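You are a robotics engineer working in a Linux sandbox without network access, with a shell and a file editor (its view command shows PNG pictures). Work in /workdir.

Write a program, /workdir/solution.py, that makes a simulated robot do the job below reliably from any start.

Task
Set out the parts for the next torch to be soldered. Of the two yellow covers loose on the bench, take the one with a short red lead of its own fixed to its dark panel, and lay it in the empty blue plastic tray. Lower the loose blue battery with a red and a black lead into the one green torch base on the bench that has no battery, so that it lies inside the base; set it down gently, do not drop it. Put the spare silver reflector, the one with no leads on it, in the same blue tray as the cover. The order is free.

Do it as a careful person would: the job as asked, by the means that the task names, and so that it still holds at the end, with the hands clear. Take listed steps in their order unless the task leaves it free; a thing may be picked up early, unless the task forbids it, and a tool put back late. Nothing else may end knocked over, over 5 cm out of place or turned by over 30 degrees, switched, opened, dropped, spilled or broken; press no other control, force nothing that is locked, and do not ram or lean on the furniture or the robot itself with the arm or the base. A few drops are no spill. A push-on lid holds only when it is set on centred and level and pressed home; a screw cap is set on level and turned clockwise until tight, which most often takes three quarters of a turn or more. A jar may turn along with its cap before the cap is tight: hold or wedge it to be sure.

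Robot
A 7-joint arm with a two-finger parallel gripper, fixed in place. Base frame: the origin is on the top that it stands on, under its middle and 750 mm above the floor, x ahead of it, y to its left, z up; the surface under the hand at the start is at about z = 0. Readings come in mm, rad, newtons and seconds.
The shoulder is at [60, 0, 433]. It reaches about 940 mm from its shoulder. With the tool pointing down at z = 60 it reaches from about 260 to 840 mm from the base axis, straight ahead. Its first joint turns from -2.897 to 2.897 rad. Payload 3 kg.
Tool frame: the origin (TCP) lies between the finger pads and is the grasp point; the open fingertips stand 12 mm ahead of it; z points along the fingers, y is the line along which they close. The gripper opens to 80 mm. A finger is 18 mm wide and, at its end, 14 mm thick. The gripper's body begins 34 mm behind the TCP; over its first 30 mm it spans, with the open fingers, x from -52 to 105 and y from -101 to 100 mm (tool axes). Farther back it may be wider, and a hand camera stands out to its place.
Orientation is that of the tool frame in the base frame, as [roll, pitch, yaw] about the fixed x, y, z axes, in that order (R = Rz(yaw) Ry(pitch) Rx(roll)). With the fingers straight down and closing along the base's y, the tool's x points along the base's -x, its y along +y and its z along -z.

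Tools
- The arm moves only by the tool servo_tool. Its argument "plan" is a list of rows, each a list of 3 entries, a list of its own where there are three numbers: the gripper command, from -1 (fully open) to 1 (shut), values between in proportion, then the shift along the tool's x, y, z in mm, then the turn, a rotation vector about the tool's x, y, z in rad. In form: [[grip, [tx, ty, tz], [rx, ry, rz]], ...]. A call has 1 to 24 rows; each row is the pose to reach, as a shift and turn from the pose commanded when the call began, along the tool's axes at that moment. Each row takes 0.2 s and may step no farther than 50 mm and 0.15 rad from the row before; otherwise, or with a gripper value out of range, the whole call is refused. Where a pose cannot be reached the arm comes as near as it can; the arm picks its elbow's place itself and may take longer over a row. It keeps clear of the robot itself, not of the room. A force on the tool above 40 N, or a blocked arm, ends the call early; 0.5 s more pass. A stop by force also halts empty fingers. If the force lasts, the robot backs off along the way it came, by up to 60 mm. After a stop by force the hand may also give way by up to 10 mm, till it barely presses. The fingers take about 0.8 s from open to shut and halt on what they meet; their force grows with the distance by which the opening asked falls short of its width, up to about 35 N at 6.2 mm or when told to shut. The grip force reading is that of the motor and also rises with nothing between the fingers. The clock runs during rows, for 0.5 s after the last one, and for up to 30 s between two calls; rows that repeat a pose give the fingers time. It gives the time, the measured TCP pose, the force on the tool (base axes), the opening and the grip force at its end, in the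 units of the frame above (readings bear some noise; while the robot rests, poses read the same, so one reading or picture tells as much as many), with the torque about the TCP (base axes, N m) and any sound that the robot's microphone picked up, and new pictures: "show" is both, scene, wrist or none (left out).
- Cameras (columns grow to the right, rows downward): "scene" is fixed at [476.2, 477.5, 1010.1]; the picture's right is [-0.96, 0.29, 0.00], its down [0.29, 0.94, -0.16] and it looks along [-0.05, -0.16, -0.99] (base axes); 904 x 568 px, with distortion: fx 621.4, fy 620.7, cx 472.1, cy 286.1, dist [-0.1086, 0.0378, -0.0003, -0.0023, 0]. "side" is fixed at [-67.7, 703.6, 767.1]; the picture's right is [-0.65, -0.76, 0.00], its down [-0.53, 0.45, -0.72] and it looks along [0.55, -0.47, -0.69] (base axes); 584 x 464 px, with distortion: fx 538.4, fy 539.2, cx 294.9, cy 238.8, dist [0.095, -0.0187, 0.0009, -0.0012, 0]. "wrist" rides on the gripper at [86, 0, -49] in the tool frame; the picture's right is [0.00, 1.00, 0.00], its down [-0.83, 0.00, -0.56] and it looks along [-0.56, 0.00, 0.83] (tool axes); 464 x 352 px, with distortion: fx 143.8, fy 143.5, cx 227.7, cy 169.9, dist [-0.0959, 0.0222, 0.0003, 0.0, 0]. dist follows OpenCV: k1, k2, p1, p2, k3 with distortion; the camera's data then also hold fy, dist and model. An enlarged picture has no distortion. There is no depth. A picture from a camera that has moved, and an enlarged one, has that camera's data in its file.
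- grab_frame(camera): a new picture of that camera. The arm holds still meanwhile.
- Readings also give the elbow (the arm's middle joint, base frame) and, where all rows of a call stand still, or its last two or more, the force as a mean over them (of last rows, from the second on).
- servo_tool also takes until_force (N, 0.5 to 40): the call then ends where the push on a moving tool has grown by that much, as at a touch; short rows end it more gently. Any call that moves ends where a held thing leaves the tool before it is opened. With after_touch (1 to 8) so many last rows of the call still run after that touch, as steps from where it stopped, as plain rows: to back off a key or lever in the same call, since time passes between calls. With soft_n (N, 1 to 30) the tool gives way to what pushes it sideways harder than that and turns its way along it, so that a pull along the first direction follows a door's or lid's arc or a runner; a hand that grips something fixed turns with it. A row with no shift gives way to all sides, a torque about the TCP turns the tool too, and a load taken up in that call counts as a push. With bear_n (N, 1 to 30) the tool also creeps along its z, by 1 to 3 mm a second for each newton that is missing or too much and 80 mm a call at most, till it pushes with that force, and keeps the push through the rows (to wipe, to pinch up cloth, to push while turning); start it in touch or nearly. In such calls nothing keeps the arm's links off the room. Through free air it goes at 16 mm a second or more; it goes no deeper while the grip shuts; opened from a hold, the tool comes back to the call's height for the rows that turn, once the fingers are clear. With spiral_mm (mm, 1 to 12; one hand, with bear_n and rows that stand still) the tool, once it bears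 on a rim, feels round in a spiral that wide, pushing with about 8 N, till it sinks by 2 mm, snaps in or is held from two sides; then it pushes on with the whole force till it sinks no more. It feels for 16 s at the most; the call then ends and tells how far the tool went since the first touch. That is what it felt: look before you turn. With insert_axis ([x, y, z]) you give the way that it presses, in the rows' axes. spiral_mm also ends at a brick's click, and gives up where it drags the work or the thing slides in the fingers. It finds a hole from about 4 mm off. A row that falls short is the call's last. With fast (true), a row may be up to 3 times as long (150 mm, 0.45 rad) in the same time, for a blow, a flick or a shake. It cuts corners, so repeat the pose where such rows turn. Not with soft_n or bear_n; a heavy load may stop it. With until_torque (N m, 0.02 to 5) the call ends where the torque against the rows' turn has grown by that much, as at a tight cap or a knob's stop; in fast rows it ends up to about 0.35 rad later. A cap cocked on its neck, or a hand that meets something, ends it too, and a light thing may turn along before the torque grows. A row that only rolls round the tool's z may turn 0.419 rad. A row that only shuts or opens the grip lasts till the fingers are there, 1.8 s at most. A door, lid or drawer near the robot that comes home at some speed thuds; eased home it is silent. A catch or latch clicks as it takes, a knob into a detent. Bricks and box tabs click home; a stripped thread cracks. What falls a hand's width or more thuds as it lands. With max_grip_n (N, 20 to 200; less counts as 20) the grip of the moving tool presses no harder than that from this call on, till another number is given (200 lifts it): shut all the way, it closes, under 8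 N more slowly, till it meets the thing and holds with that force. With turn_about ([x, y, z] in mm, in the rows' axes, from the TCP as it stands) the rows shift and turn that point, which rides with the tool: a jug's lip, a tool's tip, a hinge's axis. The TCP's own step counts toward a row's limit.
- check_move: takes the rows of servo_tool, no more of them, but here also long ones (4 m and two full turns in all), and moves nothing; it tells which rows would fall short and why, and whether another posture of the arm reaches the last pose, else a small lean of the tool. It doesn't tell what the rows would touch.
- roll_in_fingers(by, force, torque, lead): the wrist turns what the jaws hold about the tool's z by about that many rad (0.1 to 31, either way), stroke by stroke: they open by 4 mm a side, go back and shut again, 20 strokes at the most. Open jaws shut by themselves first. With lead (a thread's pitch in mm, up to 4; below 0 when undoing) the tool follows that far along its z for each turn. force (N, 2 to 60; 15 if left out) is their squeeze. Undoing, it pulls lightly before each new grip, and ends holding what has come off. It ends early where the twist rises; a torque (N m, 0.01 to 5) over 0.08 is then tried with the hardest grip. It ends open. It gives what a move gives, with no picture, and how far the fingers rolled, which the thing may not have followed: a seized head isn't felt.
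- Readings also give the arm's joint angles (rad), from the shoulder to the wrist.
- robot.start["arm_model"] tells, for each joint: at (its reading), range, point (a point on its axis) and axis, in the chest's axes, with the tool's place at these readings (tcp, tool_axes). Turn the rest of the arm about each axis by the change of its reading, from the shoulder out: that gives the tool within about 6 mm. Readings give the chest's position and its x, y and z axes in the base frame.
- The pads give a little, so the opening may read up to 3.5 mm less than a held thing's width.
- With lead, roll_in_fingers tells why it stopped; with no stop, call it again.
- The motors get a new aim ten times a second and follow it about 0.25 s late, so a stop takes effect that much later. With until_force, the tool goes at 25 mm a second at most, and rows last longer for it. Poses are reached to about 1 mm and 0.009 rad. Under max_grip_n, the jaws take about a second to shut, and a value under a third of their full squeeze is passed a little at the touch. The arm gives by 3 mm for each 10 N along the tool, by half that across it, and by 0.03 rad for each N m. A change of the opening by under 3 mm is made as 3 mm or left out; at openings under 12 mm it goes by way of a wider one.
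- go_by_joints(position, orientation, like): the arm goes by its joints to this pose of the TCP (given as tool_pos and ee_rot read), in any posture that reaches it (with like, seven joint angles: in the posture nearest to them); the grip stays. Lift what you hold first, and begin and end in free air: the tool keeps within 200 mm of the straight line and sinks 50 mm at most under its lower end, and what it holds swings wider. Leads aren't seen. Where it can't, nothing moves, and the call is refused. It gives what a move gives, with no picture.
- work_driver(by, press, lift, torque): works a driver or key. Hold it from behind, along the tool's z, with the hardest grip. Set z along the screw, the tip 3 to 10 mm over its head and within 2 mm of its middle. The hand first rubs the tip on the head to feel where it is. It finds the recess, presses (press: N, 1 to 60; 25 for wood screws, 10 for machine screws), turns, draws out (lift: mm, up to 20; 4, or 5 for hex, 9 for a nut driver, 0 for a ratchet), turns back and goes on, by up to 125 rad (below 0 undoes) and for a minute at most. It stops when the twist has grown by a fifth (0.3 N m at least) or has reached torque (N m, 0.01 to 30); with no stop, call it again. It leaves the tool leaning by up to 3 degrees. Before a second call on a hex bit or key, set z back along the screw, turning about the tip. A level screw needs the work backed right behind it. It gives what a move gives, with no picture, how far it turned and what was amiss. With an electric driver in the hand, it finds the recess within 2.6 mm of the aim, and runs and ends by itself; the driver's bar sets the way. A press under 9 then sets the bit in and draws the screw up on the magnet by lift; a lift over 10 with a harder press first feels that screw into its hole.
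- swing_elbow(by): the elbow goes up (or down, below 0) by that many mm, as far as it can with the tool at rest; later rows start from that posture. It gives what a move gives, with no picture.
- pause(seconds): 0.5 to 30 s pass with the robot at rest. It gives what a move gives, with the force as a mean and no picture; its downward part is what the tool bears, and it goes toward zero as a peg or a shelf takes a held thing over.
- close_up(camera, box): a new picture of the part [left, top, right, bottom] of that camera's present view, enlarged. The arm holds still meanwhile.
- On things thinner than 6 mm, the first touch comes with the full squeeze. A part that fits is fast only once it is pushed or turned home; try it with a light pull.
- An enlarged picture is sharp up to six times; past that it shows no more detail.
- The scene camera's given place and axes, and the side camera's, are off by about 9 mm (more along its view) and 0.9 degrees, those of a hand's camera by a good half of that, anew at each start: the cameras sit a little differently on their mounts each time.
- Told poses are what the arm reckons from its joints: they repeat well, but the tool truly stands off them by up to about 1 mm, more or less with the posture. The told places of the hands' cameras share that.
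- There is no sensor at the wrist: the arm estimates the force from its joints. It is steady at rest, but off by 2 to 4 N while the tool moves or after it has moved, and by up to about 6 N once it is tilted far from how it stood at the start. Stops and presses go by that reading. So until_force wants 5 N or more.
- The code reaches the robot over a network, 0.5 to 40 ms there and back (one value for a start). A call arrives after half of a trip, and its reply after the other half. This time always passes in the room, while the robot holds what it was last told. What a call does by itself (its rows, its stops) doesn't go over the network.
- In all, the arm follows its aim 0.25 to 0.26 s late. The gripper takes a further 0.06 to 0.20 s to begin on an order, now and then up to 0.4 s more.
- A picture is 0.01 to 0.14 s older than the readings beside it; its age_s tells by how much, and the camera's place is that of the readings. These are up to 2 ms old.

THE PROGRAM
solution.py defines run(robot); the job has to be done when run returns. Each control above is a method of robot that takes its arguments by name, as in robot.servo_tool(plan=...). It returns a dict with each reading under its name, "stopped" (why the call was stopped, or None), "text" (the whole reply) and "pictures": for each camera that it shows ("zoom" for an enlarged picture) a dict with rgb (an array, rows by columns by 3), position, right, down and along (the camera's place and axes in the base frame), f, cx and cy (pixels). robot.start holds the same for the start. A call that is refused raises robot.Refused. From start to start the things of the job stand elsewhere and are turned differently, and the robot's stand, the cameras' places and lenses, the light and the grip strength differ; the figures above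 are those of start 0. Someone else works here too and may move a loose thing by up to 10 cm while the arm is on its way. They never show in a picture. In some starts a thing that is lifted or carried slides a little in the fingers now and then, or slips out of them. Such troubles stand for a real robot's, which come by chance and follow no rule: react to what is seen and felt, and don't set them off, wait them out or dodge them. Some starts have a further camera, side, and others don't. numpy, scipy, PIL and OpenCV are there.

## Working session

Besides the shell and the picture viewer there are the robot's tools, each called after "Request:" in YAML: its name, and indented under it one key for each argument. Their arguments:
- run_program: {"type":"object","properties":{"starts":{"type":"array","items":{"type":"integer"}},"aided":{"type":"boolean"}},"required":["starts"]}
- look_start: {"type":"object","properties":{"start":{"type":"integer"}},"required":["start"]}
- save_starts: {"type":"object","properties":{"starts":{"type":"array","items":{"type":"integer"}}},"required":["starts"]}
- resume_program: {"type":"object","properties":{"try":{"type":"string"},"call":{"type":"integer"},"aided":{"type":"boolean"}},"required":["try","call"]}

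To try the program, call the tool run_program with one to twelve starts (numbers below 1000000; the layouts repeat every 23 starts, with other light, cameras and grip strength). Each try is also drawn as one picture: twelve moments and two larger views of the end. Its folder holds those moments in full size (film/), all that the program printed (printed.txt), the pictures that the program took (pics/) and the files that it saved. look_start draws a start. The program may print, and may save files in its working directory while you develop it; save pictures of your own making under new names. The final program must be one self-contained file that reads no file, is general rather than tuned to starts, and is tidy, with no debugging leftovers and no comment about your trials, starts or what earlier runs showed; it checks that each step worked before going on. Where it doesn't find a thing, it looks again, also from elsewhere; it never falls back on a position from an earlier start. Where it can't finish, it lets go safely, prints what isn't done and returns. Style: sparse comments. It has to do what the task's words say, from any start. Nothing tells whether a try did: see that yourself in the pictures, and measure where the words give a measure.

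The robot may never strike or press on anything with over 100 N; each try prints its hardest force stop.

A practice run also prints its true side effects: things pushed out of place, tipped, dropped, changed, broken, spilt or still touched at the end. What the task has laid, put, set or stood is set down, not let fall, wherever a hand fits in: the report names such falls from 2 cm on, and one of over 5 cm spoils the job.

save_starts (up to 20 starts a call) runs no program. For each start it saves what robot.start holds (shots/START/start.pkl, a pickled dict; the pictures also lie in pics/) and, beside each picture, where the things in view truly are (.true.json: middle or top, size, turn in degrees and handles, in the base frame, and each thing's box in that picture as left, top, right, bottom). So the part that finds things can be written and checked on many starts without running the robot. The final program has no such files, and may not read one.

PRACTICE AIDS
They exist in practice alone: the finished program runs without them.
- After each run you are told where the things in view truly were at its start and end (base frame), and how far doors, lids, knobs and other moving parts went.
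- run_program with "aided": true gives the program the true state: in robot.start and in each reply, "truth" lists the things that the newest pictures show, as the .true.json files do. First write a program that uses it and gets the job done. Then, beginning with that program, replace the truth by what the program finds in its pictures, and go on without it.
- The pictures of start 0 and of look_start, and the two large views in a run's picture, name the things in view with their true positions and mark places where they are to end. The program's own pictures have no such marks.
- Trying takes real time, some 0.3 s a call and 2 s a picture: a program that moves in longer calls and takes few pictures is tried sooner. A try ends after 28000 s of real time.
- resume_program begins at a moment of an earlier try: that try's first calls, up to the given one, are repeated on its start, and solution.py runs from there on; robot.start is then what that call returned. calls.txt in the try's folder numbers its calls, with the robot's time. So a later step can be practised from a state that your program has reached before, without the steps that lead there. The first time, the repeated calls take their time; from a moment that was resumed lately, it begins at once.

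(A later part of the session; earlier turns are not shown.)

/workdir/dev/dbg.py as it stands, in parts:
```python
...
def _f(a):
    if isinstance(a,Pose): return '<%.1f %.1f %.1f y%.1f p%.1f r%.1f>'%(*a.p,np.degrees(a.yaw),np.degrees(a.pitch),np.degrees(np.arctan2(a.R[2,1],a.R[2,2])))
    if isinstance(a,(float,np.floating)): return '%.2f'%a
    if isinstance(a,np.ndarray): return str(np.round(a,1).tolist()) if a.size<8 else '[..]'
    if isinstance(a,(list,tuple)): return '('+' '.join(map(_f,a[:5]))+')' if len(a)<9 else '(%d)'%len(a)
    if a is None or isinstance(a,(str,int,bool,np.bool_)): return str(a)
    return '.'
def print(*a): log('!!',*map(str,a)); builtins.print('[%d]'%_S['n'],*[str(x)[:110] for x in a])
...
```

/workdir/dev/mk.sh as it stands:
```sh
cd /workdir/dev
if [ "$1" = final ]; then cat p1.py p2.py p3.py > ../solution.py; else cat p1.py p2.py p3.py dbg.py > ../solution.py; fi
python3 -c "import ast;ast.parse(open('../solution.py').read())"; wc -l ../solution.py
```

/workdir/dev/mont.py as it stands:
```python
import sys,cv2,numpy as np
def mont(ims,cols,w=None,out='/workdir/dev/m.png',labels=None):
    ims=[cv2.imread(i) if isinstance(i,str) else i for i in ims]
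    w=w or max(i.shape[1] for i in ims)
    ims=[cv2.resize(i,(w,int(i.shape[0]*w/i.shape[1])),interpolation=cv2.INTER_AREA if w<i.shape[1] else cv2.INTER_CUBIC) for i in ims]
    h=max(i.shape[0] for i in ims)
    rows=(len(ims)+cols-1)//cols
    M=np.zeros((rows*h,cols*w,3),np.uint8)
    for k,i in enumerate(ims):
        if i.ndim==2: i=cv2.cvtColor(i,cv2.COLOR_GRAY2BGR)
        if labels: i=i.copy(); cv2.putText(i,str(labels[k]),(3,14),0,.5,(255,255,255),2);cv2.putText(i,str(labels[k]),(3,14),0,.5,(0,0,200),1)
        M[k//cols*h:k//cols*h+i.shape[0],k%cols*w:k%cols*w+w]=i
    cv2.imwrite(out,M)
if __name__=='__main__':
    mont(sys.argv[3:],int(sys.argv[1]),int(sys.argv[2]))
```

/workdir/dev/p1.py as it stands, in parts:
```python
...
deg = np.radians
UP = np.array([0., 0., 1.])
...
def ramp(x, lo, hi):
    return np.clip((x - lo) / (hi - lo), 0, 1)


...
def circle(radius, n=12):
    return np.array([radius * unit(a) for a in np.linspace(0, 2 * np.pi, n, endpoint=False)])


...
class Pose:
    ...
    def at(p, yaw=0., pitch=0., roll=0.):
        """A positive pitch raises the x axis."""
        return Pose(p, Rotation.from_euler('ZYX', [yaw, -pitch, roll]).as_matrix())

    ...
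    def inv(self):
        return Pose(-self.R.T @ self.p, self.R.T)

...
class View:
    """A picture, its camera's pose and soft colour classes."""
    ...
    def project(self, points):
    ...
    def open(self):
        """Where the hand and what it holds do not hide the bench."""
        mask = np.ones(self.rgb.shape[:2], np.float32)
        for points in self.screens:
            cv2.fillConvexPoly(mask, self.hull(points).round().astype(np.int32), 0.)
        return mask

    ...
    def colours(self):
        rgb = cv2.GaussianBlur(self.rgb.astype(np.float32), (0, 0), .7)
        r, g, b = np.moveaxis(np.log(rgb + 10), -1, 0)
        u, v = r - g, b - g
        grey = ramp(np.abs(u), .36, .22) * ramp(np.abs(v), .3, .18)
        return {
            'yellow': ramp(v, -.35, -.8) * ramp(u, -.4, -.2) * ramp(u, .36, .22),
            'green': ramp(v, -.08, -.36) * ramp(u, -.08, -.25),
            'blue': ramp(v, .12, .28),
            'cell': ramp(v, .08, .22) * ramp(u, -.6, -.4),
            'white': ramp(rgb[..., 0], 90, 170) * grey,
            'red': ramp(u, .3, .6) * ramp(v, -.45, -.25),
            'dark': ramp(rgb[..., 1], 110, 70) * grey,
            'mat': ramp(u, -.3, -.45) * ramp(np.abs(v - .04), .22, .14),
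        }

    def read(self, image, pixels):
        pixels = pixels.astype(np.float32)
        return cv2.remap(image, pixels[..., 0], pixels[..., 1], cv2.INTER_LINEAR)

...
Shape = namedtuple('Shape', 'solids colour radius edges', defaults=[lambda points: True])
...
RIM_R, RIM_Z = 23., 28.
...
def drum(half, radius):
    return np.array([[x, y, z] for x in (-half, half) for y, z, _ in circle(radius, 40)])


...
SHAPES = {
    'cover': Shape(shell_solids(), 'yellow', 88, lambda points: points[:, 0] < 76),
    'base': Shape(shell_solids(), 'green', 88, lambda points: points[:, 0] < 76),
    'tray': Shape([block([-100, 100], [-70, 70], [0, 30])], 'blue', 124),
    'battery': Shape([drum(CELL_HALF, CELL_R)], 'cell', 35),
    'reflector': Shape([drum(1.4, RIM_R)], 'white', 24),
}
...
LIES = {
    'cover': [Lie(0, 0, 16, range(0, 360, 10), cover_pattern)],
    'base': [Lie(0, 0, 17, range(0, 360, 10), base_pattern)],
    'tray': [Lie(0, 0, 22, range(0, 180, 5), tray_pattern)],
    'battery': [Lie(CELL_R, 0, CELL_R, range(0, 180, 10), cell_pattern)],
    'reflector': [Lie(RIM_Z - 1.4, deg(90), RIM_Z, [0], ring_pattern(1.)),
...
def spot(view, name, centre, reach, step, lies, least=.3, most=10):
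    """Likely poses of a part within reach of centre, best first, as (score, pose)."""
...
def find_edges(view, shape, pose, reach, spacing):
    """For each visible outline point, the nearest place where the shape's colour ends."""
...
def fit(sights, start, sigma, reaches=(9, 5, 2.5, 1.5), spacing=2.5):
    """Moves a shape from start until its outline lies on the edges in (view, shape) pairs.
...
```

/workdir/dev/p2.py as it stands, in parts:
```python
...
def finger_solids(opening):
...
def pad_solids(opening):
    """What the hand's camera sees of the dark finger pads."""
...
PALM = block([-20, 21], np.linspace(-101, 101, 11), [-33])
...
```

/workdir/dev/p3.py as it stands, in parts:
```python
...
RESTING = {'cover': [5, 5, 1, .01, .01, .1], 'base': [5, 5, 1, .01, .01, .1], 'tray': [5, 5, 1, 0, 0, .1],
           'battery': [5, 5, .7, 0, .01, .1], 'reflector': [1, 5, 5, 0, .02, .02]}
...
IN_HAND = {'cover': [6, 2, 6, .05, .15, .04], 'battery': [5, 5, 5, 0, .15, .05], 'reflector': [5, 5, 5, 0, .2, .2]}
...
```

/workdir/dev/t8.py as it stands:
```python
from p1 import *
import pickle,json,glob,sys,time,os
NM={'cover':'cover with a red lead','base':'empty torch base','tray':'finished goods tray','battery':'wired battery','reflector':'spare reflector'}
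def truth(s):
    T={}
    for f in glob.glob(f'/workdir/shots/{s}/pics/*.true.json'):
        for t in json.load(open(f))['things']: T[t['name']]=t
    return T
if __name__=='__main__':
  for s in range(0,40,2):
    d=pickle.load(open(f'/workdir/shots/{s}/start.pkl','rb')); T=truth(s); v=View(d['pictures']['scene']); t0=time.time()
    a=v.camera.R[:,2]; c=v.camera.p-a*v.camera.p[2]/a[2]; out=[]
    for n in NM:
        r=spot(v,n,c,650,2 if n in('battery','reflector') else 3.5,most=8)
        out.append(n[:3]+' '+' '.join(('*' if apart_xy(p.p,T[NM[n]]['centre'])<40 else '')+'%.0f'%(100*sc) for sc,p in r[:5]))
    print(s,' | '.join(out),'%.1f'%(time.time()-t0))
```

View /workdir/dev/m.png

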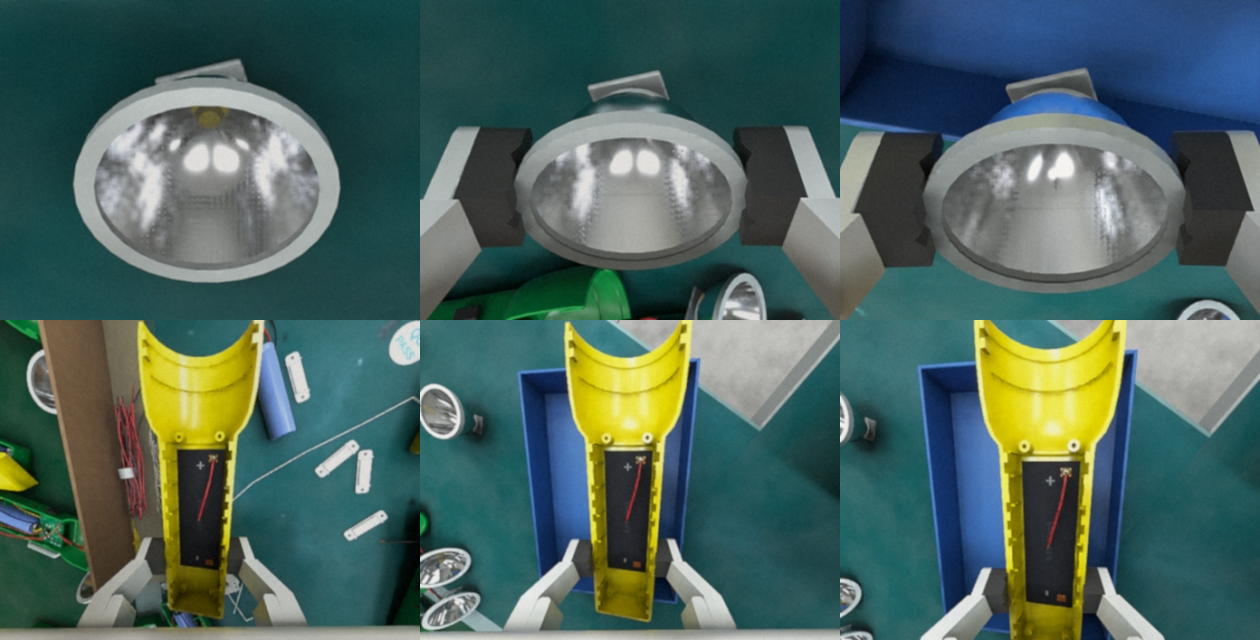

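```bash
cd /workdir/dev; cat > off.py <<'EOF'
# offline helpers: rebuild views from a run's pictures
import json,sys
src=''.join(open('/workdir/dev/'+p).read() for p in('p1.py','p2.py','p3.py'))
exec(src)
from mont import mont
np.set_printoptions(precision=2,suppress=True,linewidth=150)
def load(f):
    c=json.load(open(f.replace('.png','.json'))); c['rgb']=cv2.imread(f)[...,::-1].copy(); return c
al=np.array([-0.5625,0,0.8268]); al/=np.linalg.norm(al); rt=np.array([0,1.,0])
MOUNT=Pose([85.9,0,-48.9],np.array([rt,np.cross(al,rt),al]).T)
def calib(f,opening=80):
    view=View(load(f),Pose())
    pads=Shape([MOUNT.inv(s) for s in pad_solids(opening)],'dark',0,lambda p:np.abs(MOUNT(p)[:,1])>opening/2+2.5)
    pose,share=fit([(view,pads)],Pose(),[5,5,5,.005,.005,.005],(14,9,5,2.5,1.5),1.)
    return pose.inv
def wview(f,C,w):
    v=View(load(f)); tool=v.camera@MOUNT.inv; v.camera=v.camera@C
    v.screens=[tool(s) for s in finger_solids(w)+[np.vstack([PALM,PALM-25*UP])]]
    return v,tool
def draw(v,shape,pose,im=None,k=1,reach=1.5):
    im=cv2.resize(v.rgb[...,::-1],None,fx=k,fy=k,interpolation=cv2.INTER_CUBIC) if im is None else im
    e=find_edges(v,shape,pose,reach,1.)
    if e is None: return im
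    for p,t,tr in zip(v.project(pose(e[0])),e[2],e[3]):
        cv2.circle(im,tuple(((p+.5)*k*16-8).astype(int)),20,(0,0,255),-1,cv2.LINE_AA,4)
        if tr>.3: cv2.circle(im,tuple(((t+.5)*k*16-8).astype(int)),20,(0,255,255),-1,cv2.LINE_AA,4)
    return im
def P(a): return '<%.1f %.1f %.1f y%.1f p%.1f r%.1f>'%(*a.p,np.degrees(a.yaw),np.degrees(a.pitch),np.degrees(np.arctan2(a.R[2,1],a.R[2,2])))
EOF
cat > u1.py <<'EOF'
from off import *
R='../runs/013_start17/pics/'
C=calib(R+'004_zoom.png'); print(C.p)
ims=[]
for n in('059','063'):
    v,tool=wview(R+n+'_zoom.png',C,43.5)
    held=Pose.at([0,0,-1.5],0,deg(-90))
    ims.append(draw(v,SHAPES['reflector'],tool@held))
    p,s=fit([(v,SHAPES['reflector'])],tool@held,IN_HAND['reflector']); print(P(tool.inv@p),s)
    ims.append(draw(v,SHAPES['reflector'],p))
    ims.append(cv2.cvtColor((v.colours['white']*255*(.5+.5*v.open)).astype(np.uint8),cv2.COLOR_GRAY2BGR))
mont(ims,3,460)
EOF
python3 u1.py
```

```text
[3.07 4.66 5.95]
<-6.0 -0.1 5.4 y19.7 p-88.8 r20.1> 0.875
<-6.1 -0.2 5.4 y34.6 p-88.9 r34.5> 0.85
```

View /workdir/dev/m.png

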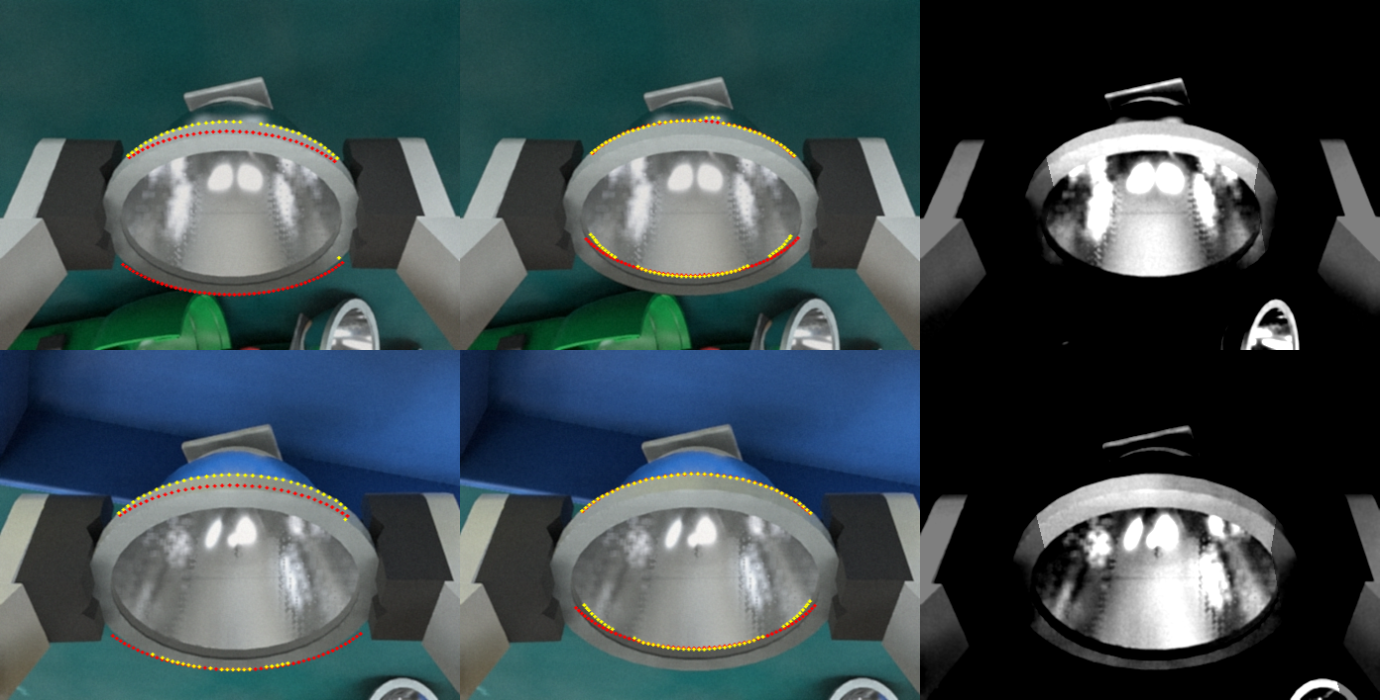

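```bash
cd /workdir/dev; cat t15.py | head -50; python3 - <<'EOF'
import re
s=open('p1.py').read()
s=s.replace("""            'red': ramp(u, .3, .6)""","""            'silver': ramp(rgb[..., 0], 40, 85) * grey,
            'red': ramp(u, .3, .6)""")
s=s.replace("Shape([drum(1.4, RIM_R)], 'white', 24)","Shape([drum(1.4, RIM_R)], 'silver', 24)")
open('p1.py','w').write(s)
EOF
sed -i "s/colours\['white'\]/colours['silver']/" u1.py; python3 u1.py; python3 t15.py 2>&1 | grep -i refl | head -30
```

```text
from t13 import *
from t8 import NM
import time
def padshape(w,P):
    out=[]
    for s in(-1,1):
        y=lambda *a:s*(w/2+np.array(a))
        out.append(block([P[4]],y(0,P[0]),[P[5],P[2]]))
        out.append(np.vstack([block([P[3],P[4]],y(0,P[1]),[P[5]]),block([P[3],P[4]],y(0),[P[2]])]))
    return Shape([MOUNT.inv(s) for s in out],'dark',0,lambda p:np.abs(MOUNT(p)[:,1])>w/2+2.5)
P=[8.6,7.1,10,-7.2,8.75,-5.6]
FIX={}
E=[]
for f,fix in BAS.items():
    D=DS[f]; BA=Pose(fix[:3],Rotation.from_rotvec(fix[3:]).as_matrix().T)
    S=[(View(D[k]['pic'],Pose()),padshape(D[k]['w'],P)) for k in('pad80',)]
    F,share=fit(S,Pose(),[5,5,5,.005,.005,.005],(14,9,5,2.5,1.5),spacing=1); C=F.inv; FIX[f]=C
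    E.append(np.r_[[MOUNT.R@(C(q)-BA(q)) for q in MOUNT.inv([[0,0,60]])][0],MOUNT.R@(C(MOUNT.inv([20,0,170]))-BA(MOUNT.inv([20,0,170]))),share])
def view(f,k):
    v=View(DS[f][k]['pic']); v.camera=v.camera@FIX[f]; return v
if __name__=='__main__':
  print(np.array(E))
  SIG={'cover':[5,5,1,.01,.01,.1],'base':[5,5,1,.01,.01,.1],'tray':[5,5,1,0,0,.1],'battery':[5,5,.7,0,.01,.1],'reflector':[1,5,5,0,.01,.01]}
  ims=[]
  for n in NM:
    R=[]
    for f in DS:
        d=DS[f][n+'_zoom']; t=d['T'][NM[n]]; v=view(f,n+'_zoom'); t0=time.time()
        r=spot(v,n,np.array(t['centre'])+[10,-8,0],40,2 if n=='tray' else 1.5); t1=time.time()
        p,share=fit([(v,SHAPES[n])],r[0][1],SIG[n]); T=Pose.at(np.array(t['centre'])*[1,1,0],deg(t['yaw']))
        H=Pose(*d['tool'])
        R.append(np.r_[r[0][0],share,T.inv(p.p),np.degrees(wrap(2*(p.yaw-T.yaw))/2 if n not in('cover','base') else wrap(p.yaw-T.yaw)),(H.R.T@((p.p-T.p)*[1,1,0]))[:2],t1-t0,time.time()-t1])
        if len(R)in(1,4): ims.append(draw(v,SHAPES[n],p,k=2))
    print(n); print(np.array(R))
  mont(ims,4,400)
[3.07 4.66 5.95]
<-1.5 0.1 0.6 y8.5 p-85.9 r8.5> 0.9999999999999999
<-1.3 0.1 0.3 y10.5 p-86.4 r10.4> 1.0
```

```bash
cd /workdir/dev; cat > u2.py <<'EOF'
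from off import *
import pickle,glob
for f in ['../runs/010_start9']+sorted(glob.glob('../runs/011_start*')):
    D=pickle.load(open(f+'/d.pkl','rb'))
    view=View(D['pad80']['pic'],Pose())
    pads=Shape([MOUNT.inv(s) for s in pad_solids(80)],'dark',0,lambda p:np.abs(MOUNT(p)[:,1])>42.5)
    C=fit([(view,pads)],Pose(),[5,5,5,.005,.005,.005],(14,9,5,2.5,1.5),1.)[0].inv
    d=D['reflector_zoom']; t=d['T']['spare reflector']; v=View(d['pic']); v.camera=v.camera@C
    r=spot(v,'reflector',np.array(t['centre']),25,1.5,LIES['reflector'][:1])
    for col in('white','silver'):
        p,s=fit([(v,SHAPES['reflector']._replace(colour=col))],r[0][1],RESTING['reflector']); print(f[-8:],col,p.p-t['centre'],s)
EOF
python3 u2.py; sh mk.sh
```

```text
0_start9 white [ 0.15 -1.01 13.26] 0.9999999999999997
0_start9 silver [ 0.2  -1.03 14.27] 1.0
_start12 white [ 0.36 -0.04 12.8 ] 1.0
_start12 silver [ 0.34  0.02 14.18] 0.9999999999999999
_start21 white [ 0.46  1.37 12.21] 0.9999999999999998
_start21 silver [ 0.49  1.37 13.01] 0.9999999999999998
_start30 white [ 0.33 -0.21 12.98] 0.9999999999999999
_start30 silver [ 0.31 -0.16 14.25] 0.9999999999999999
_start37 white [ 0.35  0.11 12.34] 1.0
_start37 silver [ 0.36  0.17 13.52] 0.9999999999999999
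1_start5 white [ 0.22 -0.35 11.8 ] 1.0
1_start5 silver [ 0.23 -0.31 13.17] 1.0
1150 ../solution.py
```

Request:
run_program:
  starts: [0,2,5,9,21]
  aided: true

```text
start 0: the program ran to its end; ended at 157 s after 130 calls; force stops 0; side effects: base/black4 was changed; picture: runs/014_start0/film.png
truly, at the start (base frame, mm): cover with a red lead middle [654.0, 537.0, 10.0], turned -5.0 degrees; finished goods tray middle [306.0, 338.0, 15.0], turned -99.0 degrees; wired battery middle [731.0, 480.0, 9.0], turned 19.0 degrees; empty torch base middle [531.0, 257.0, 11.0], turned 128.0 degrees; spare reflector middle [480.0, 399.0, 14.0], turned -159.0 degrees; battery clip middle [547.0, 224.0, 14.0], slid to -0.0 (shut 0.0, open 2.0); torch base with white tape middle [722.0, 285.0, 11.0], turned -17.0 degrees; led strip middle [616.0, 386.0, 1.0], turned -50.0 degrees; led strip middle [667.0, 396.0, 1.0], turned 5.0 degrees; yellow torch cover middle [759.0, 332.0, 9.0], turned -12.0 degrees; led strip middle [679.0, 420.0, 1.0], turned -47.0 degrees; solder wire middle [697.0, 424.0, 1.0], turned to -0.0 degrees (shut 0.0, open 360.0); solder wire middle [673.0, 469.0, 1.0], turned 0.0 degrees; reflector middle [826.0, 241.0, 9.0], turned to 0.0 degrees (shut 0.0, open 360.0); reflector lead middle [392.0, 518.0, 26.0], turned to -0.0 degrees (shut 0.0, open 360.0); led strip middle [557.0, 519.0, 2.0], turned -134.0 degrees
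truly, at the end (base frame, mm): cover with a red lead middle [313.0, 362.0, 12.0], turned 170.0 degrees; finished goods tray middle [307.0, 341.0, 15.0], turned -99.0 degrees; wired battery middle [557.0, 228.0, 17.0], turned 129.0 degrees; empty torch base middle [532.0, 254.0, 11.0], turned 129.0 degrees; spare reflector middle [322.0, 302.0, 17.0], turned -154.0 degrees; red lead middle [320.0, 362.0, 13.0], turned to -0.5 degrees (shut 0.0, open 360.0); red lead middle [308.0, 368.0, 15.0], turned to -1.1 degrees (shut 0.0, open 360.0); red lead middle [296.0, 373.0, 16.0], turned to -1.9 degrees (shut 0.0, open 360.0); reflector lead middle [370.0, 510.0, 25.0], turned to 0.0 degrees (shut 0.0, open 360.0); reflector lead middle [392.0, 518.0, 26.0], turned to -0.0 degrees (shut 0.0, open 360.0); reflector lead middle [348.0, 526.0, 20.0], turned to 0.0 degrees (shut 0.0, open 360.0); reflector middle [323.0, 530.0, 17.0], turned to -0.0 degrees (shut 0.0, open 360.0); reflector lead middle [417.0, 528.0, 22.0], turned to -0.0 degrees (shut 0.0, open 360.0); reflector lead middle [356.0, 560.0, 23.0], turned to 0.0 degrees (shut 0.0, open 360.0); reflector lead middle [332.0, 561.0, 23.0], turned to 0.0 degrees (shut 0.0, open 360.0); reflector lead middle [378.0, 571.0, 22.0], turned to -0.0 degrees (shut 0.0, open 360.0)
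truly, parts that move: battery clip slides from 0 (shut) to 2 (open) mm: -0 at the start, -0 to 1.5 on the way, 1.4 at the end; solder wire turns from 0 (shut) to 360 (open) degrees: -0 at the start, -0 to -0 on the way, -0 at the end; reflector turns from 0 (shut) to 360 (open) degrees: 0 at the start, 0 to 0 on the way, -0 at the end; reflector lead turns from 0 (shut) to 360 (open) degrees: -0 at the start, -0 to -0 on the way, -0 at the end; reflector lead turns from 0 (shut) to 360 (open) degrees: 0 at the start, 0 to 0 on the way, 0 at the end; reflector lead turns from 0 (shut) to 360 (open) degrees: -0 at the start, -0 to -0 on the way, -0 at the end; reflector lead turns from 0 (shut) to 360 (open) degrees: 0 at the start, 0 to 0 on the way, 0 at the end; reflector lead turns from 0 (shut) to 360 (open) degrees: 0 at the start, 0 to 0 on the way, -0 at the end
[130] All three parts are in place.

start 2: the program ran to its end; ended at 153 s after 135 calls; force stops 0; side effects: none; picture: runs/014_start2/film.png
truly, at the start (base frame, mm): cover with a red lead middle [704.0, 537.0, 10.0], turned -5.0 degrees; finished goods tray middle [267.0, 449.0, 15.0], turned -169.0 degrees; wired battery middle [781.0, 480.0, 9.0], turned 19.0 degrees; empty torch base middle [598.0, 376.0, 11.0], turned 94.0 degrees; spare reflector middle [516.0, 380.0, 14.0], turned -149.0 degrees; reflector middle [373.0, 530.0, 17.0], turned to -0.0 degrees (shut 0.0, open 360.0); reflector lead middle [442.0, 518.0, 26.0], turned to -0.0 degrees (shut 0.0, open 360.0); reflector middle [337.0, 578.0, 17.0], turned to -0.1 degrees (shut 0.0, open 360.0); torch button middle [457.0, 565.0, 17.0], slid to -0.0 (shut 0.0, open 2.0); torch button middle [502.0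, 516.0, 17.0], slid to -0.0 (shut 0.0, open 2.0); green torch base middle [507.0, 541.0, 11.0], turned -156.0 degrees; green torch base middle [463.0, 590.0, 11.0], turned -160.0 degrees; conveyor switch middle [56.0, 572.0, 69.0], turned to -24.0 degrees (shut -24.0, open 24.0); reflector middle [399.0, 657.0, 15.0], turned to -0.0 degrees (shut 0.0, open 360.0); reflector middle [305.0, 681.0, 15.0], turned to 0.0 degrees (shut 0.0, open 360.0); battery clip middle [593.0, 340.0, 14.0], slid to -0.0 (shut 0.0, open 2.0)
truly, at the end (base frame, mm): cover with a red lead middle [288.0, 453.0, 12.0], turned -79.0 degrees; finished goods tray middle [267.0, 449.0, 15.0], turned -169.0 degrees; wired battery middle [607.0, 339.0, 14.0], turned 94.0 degrees; empty torch base middle [601.0, 373.0, 11.0], turned 94.0 degrees; spare reflector middle [224.0, 482.0, 17.0], turned -47.0 degrees; conveyor switch middle [56.0, 572.0, 69.0], turned to -24.0 degrees (shut -24.0, open 24.0); reflector middle [337.0, 578.0, 17.0], turned to -0.1 degrees (shut 0.0, open 360.0); reflector lead middle [363.0, 575.0, 19.0], turned to 0.0 degrees (shut 0.0, open 360.0); reflector middle [373.0, 530.0, 17.0], turned to -0.0 degrees (shut 0.0, open 360.0); grey soldering station plug middle [-70.0, 483.0, 14.0], turned 0.0 degrees; reflector lead middle [382.0, 561.0, 23.0], turned to 0.0 degrees (shut 0.0, open 360.0); reflector middle [305.0, 681.0, 15.0], turned to 0.0 degrees (shut 0.0, open 360.0); reflector lead middle [398.0, 526.0, 20.0], turned to 0.0 degrees (shut 0.0, open 360.0); reflector lug middle [401.0, 542.0, 25.0], slid to -0.0 (shut 0.0, open 2.0); reflector lead middle [327.0, 691.0, 17.0], turned to 0.0 degrees (shut 0.0, open 360.0); reflector lead middle [406.0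, 560.0, 23.0], turned to 0.0 degrees (shut 0.0, open 360.0)
truly, parts that move: reflector turns from 0 (shut) to 360 (open) degrees: -0 at the start, -0 to -0 on the way, -0 at the end; reflector lead turns from 0 (shut) to 360 (open) degrees: -0 at the start, -0 to 0.1 on the way, -0 at the end; reflector turns from 0 (shut) to 360 (open) degrees: -0.1 at the start, -0.1 to -0.1 on the way, -0.1 at the end; torch button slides from 0 (shut) to 2 (open) mm: -0 at the start, -0 to -0 on the way, -0 at the end; conveyor switch turns from -24 (shut) to 24 (open) degrees: -24 at the start, -24 to -24 on the way, -24 at the end; reflector turns from 0 (shut) to 360 (open) degrees: -0 at the start, -0 to -0 on the way, -0 at the end; reflector turns from 0 (shut) to 360 (open) degrees: 0 at the start, 0 to 0 on the way, 0 at the end; battery clip slides from 0 (shut) to 2 (open) mm: -0 at the start, -0 to 0.9 on the way, 0.8 at the end
[135] All three parts are in place.

start 5: the program ran to its end; ended at 146 s after 129 calls; force stops 0; side effects: none; picture: runs/014_start5/film.png
truly, at the start (base frame, mm): cover with a red lead middle [754.0, 437.0, 10.0], turned -5.0 degrees; finished goods tray middle [315.0, 223.0, 15.0], turned 66.0 degrees; wired battery middle [831.0, 380.0, 9.0], turned 19.0 degrees; empty torch base middle [645.0, 254.0, 11.0], turned -89.0 degrees; spare reflector middle [528.0, 276.0, 14.0], turned -117.0 degrees; black lead middle [732.0, 222.0, 19.0], turned to -0.0 degrees (shut 0.0, open 360.0); black lead middle [771.0, 207.0, 27.0], turned to -0.0 degrees (shut 0.0, open 360.0); black lead middle [701.0, 250.0, 9.0], turned to -0.0 degrees (shut 0.0, open 360.0); black lead middle [811.0, 195.0, 26.0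], turned to -0.0 degrees (shut 0.0, open 360.0); torch base with white tape middle [822.0, 185.0, 11.0], turned -17.0 degrees; led strip middle [716.0, 286.0, 1.0], turned -50.0 degrees
truly, at the end (base frame, mm): cover with a red lead middle [325.0, 246.0, 12.0], turned 157.0 degrees; finished goods tray middle [318.0, 225.0, 15.0], turned 67.0 degrees; wired battery middle [639.0, 293.0, 17.0], turned -89.0 degrees; empty torch base middle [643.0, 256.0, 11.0], turned -89.0 degrees; spare reflector middle [340.0, 176.0, 17.0], turned -126.0 degrees; red lead middle [332.0, 245.0, 13.0], turned to -0.5 degrees (shut 0.0, open 360.0); red lead middle [321.0, 253.0, 15.0], turned to -1.1 degrees (shut 0.0, open 360.0); reflector lead middle [470.0, 410.0, 25.0], turned to 0.0 degrees (shut 0.0, open 360.0); reflector lead middle [492.0, 418.0, 26.0], turned to -0.0 degrees (shut 0.0, open 360.0); reflector lead middle [448.0, 426.0, 20.0], turned to 0.0 degrees (shut 0.0, open 360.0); reflector middle [423.0, 430.0, 17.0], turned to -0.0 degrees (shut 0.0, open 360.0); reflector lead middle [517.0, 428.0, 22.0], turned to -0.0 degrees (shut 0.0, open 360.0); reflector lead middle [432.0, 461.0, 23.0], turned to 0.0 degrees (shut 0.0, open 360.0); reflector lead middle [456.0, 460.0, 23.0], turned to 0.0 degrees (shut 0.0, open 360.0); reflector lead middle [413.0, 475.0, 19.0], turned to 0.0 degrees (shut 0.0, open 360.0); reflector lead middle [478.0, 471.0, 22.0], turned to -0.0 degrees (shut 0.0, open 360.0)
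truly, parts that move: black lead turns from 0 (shut) to 360 (open) degrees: -0 at the start, -0 to -0 on the way, -0 at the end; black lead turns from 0 (shut) to 360 (open) degrees: -0 at the start, -0 to -0 on the way, -0 at the end; black lead turns from 0 (shut) to 360 (open) degrees: -0 at the start, -0 to -0 on the way, -0 at the end; black lead turns from 0 (shut) to 360 (open) degrees: -0 at the start, -0 to -0 on the way, -0 at the end; reflector lead turns from 0 (shut) to 360 (open) degrees: 0 at the start, 0 to 0 on the way, 0 at the end; reflector turns from 0 (shut) to 360 (open) degrees: -0 at the start, -0 to -0 on the way, -0 at the end; reflector lead turns from 0 (shut) to 360 (open) degrees: 0 at the start, 0 to 0 on the way, 0 at the end; reflector lead turns from 0 (shut) to 360 (open) degrees: -0 at the start, -0 to -0 on the way, -0 at the end
[129] All three parts are in place.

start 9: the program ran to its end; ended at 243 s after 336 calls; force stops 0; side effects: none; picture: runs/014_start9/film.png
truly, at the start (base frame, mm): cover with a red lead middle [487.0, -704.0, 10.0], turned -96.0 degrees; finished goods tray middle [232.0, -231.0, 15.0], turned 8.0 degrees; wired battery middle [430.0, -781.0, 9.0], turned -71.0 degrees; empty torch base middle [369.0, -490.0, 11.0], turned 98.0 degrees; spare reflector middle [198.0, -578.0, 14.0], turned -32.0 degrees; reflector middle [480.0, -373.0, 17.0], turned to -0.0 degrees (shut 0.0, open 360.0); reflector lead middle [468.0, -442.0, 26.0], turned to -0.0 degrees (shut 0.0, open 360.0); reflector middle [528.0, -337.0, 17.0], turned to -0.1 degrees (shut 0.0, open 360.0); battery clip middle [367.0, -526.0, 14.0], slid to -0.0 (shut 0.0, open 2.0); conveyor switch middle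 [522.0, -56.0, 69.0], turned to -24.0 degrees (shut -24.0, open 24.0); green torch base middle [491.0, -507.0, 11.0], turned 114.0 degrees; green torch base middle [540.0, -463.0, 11.0], turned 110.0 degrees; reflector lead middle [590.0, -431.0, 19.0], turned to 0.0 degrees (shut 0.0, open 360.0); reflector middle [606.0, -399.0, 15.0], turned to -0.0 degrees (shut 0.0, open 360.0); reflector middle [631.0, -305.0, 15.0], turned to 0.0 degrees (shut 0.0, open 360.0); reflector lead middle [641.0, -327.0, 17.0], turned to 0.0 degrees (shut 0.0, open 360.0)
truly, at the end (base frame, mm): cover with a red lead middle [212.0, -233.0, 12.0], turned 98.0 degrees; finished goods tray middle [232.0, -231.0, 15.0], turned 9.0 degrees; wired battery middle [378.0, -527.0, 16.0], turned 99.0 degrees; empty torch base middle [369.0, -492.0, 11.0], turned 99.0 degrees; spare reflector middle [272.0, -247.0, 17.0], turned -9.0 degrees; black lead middle [377.0, -470.0, 33.0], turned to -0.8 degrees (shut 0.0, open 360.0); black lead middle [384.0, -481.0, 28.0], turned to -14.5 degrees (shut 0.0, open 360.0); reflector lead middle [468.0, -442.0, 26.0], turned to -0.0 degrees (shut 0.0, open 360.0); red lead middle [379.0, -467.0, 28.0], turned to -0.6 degrees (shut 0.0, open 360.0); red lead middle [383.0, -478.0, 23.0], turned to 0.6 degrees (shut 0.0, open 360.0); red lead middle [381.0, -490.0, 20.0], turned to 32.8 degrees (shut 0.0, open 360.0); black lead middle [384.0, -491.0, 19.0], turned to 59.8 degrees (shut 0.0, open 360.0); green torch base middle [491.0, -507.0, 11.0], turned 114.0 degrees; battery clip middle [366.0, -529.0, 14.0], slid to 1.4 (shut 0.0, open 2.0); solder wire middle [439.0, -547.0, 2.0], turned to -0.0 degrees (shut 0.0, open 360.0); torch button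 middle [345.0, -481.0, 17.0], slid to -0.0 (shut 0.0, open 2.0)
truly, parts that move: reflector turns from 0 (shut) to 360 (open) degrees: -0 at the start, -0 to -0 on the way, -0 at the end; reflector lead turns from 0 (shut) to 360 (open) degrees: -0 at the start, -0 to -0 on the way, -0 at the end; reflector turns from 0 (shut) to 360 (open) degrees: -0.1 at the start, -0.1 to -0.1 on the way, -0.1 at the end; battery clip slides from 0 (shut) to 2 (open) mm: -0 at the start, -0 to 1.5 on the way, 1.4 at the end; conveyor switch turns from -24 (shut) to 24 (open) degrees: -24 at the start, -24 to -24 on the way, -24 at the end; reflector lead turns from 0 (shut) to 360 (open) degrees: 0 at the start, 0 to 0 on the way, 0 at the end; reflector turns from 0 (shut) to 360 (open) degrees: -0 at the start, -0 to -0 on the way, -0 at the end; reflector turns from 0 (shut) to 360 (open) degrees: 0 at the start, 0 to 0 on the way, 0 at the end
[150] a move fell short
[157] row 1 steps farther than a row can; nothing moved
[164] row 1 steps farther than a row can; nothing moved
[171] row 1 steps farther than a row can; nothing moved
[178] row 1 steps farther than a row can; nothing moved
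[185] row 1 steps farther than a row can; nothing moved
[192] row 1 steps farther than a row can; nothing moved
[199] row 1 steps farther than a row can; nothing moved
[206] row 1 steps farther than a row can; nothing moved
[213] row 1 steps farther than a row can; nothing moved
[244] a move fell short
[251] row 1 steps farther than a row can; nothing moved
[258] row 1 steps farther than a row can; nothing moved
[265] row 1 steps farther than a row can; nothing moved
[272] row 1 steps farther than a row can; nothing moved
[279] row 1 steps farther than a row can; nothing moved
[286] row 1 steps farther than a row can; nothing moved
[293] row 1 steps farther than a row can; nothing moved
[300] row 1 steps farther than a row can; nothing moved
[307] row 1 steps farther than a row can; nothing moved
[318] Not done: cover

start 21: the program ran to its end; ended at 171 s after 142 calls; force stops 0; side effects: none; picture: runs/014_start21/film.png
truly, at the start (base frame, mm): cover with a red lead middle [807.0, -119.0, 10.0], turned -50.0 degrees; finished goods tray middle [364.0, 64.0, 15.0], turned 88.0 degrees; wired battery middle [821.0, -212.0, 9.0], turned -26.0 degrees; empty torch base middle [543.0, -216.0, 11.0], turned 65.0 degrees; spare reflector middle [535.0, -93.0, 14.0], turned -132.0 degrees; reflector middle [576.0, 170.0, 17.0], turned to -0.1 degrees (shut 0.0, open 360.0); reflector middle [568.0, 111.0, 17.0], turned to -0.0 degrees (shut 0.0, open 360.0); conveyor switch middle [373.0, 365.0, 69.0], turned to -24.0 degrees (shut -24.0, open 24.0); reflector middle [626.0, 266.0, 15.0], turned to 0.0 degrees (shut 0.0, open 360.0); reflector lead middle [649.0, 258.0, 17.0], turned to 0.0 degrees (shut 0.0, open 360.0); reflector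 middle [675.0, 182.0, 15.0], turned to -0.0 degrees (shut 0.0, open 360.0); reflector lead middle [686.0, 148.0, 19.0], turned to 0.0 degrees (shut 0.0, open 360.0); green torch base middle [674.0, 90.0, 11.0], turned 155.0 degrees; green torch base middle [670.0, 25.0, 11.0], turned 159.0 degrees; torch button middle [759.0, 207.0, 47.0], slid to -0.0 (shut 0.0, open 2.0); grey soldering station plug middle [222.0, 391.0, 14.0], turned -45.0 degrees
truly, at the end (base frame, mm): cover with a red lead middle [362.0, 43.0, 12.0], turned 178.0 degrees; finished goods tray middle [364.0, 64.0, 15.0], turned 89.0 degrees; wired battery middle [530.0, -251.0, 14.0], turned 66.0 degrees; empty torch base middle [541.0, -218.0, 11.0], turned 66.0 degrees; spare reflector middle [406.0, 99.0, 17.0], turned -104.0 degrees; reflector middle [568.0, 111.0, 17.0], turned to -0.0 degrees (shut 0.0, open 360.0); reflector middle [576.0, 170.0, 17.0], turned to -0.1 degrees (shut 0.0, open 360.0); red lead middle [369.0, 45.0, 13.0], turned to -0.4 degrees (shut 0.0, open 360.0); reflector middle [675.0, 182.0, 15.0], turned to -0.0 degrees (shut 0.0, open 360.0); reflector lead middle [686.0, 148.0, 19.0], turned to 0.0 degrees (shut 0.0, open 360.0); reflector middle [626.0, 266.0, 15.0], turned to 0.0 degrees (shut 0.0, open 360.0); green torch base middle [674.0, 90.0, 11.0], turned 155.0 degrees; green torch base middle [670.0, 25.0, 11.0], turned 159.0 degrees; conveyor switch middle [373.0, 365.0, 69.0], turned to -24.0 degrees (shut -24.0, open 24.0); torch button middle [759.0, 207.0, 47.0], slid to -0.0 (shut 0.0, open 2.0); led strip middle [709.0, -44.0, 1.0], turned -110.0 degrees
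truly, parts that move: reflector turns from 0 (shut) to 360 (open) degrees: -0.1 at the start, -0.1 to -0.1 on the way, -0.1 at the end; reflector turns from 0 (shut) to 360 (open) degrees: -0 at the start, -0 to -0 on the way, -0 at the end; conveyor switch turns from -24 (shut) to 24 (open) degrees: -24 at the start, -24 to -24 on the way, -24 at the end; reflector turns from 0 (shut) to 360 (open) degrees: 0 at the start, 0 to 0 on the way, 0 at the end; reflector lead turns from 0 (shut) to 360 (open) degrees: 0 at the start, 0 to 0 on the way, 0 at the end; reflector turns from 0 (shut) to 360 (open) degrees: -0 at the start, -0 to -0 on the way, -0 at the end; reflector lead turns from 0 (shut) to 360 (open) degrees: 0 at the start, 0 to 0 on the way, 0 at the end; torch button slides from 0 (shut) to 2 (open) mm: -0 at the start, -0 to -0 on the way, -0 at the end
[142] All three parts are in place.
```

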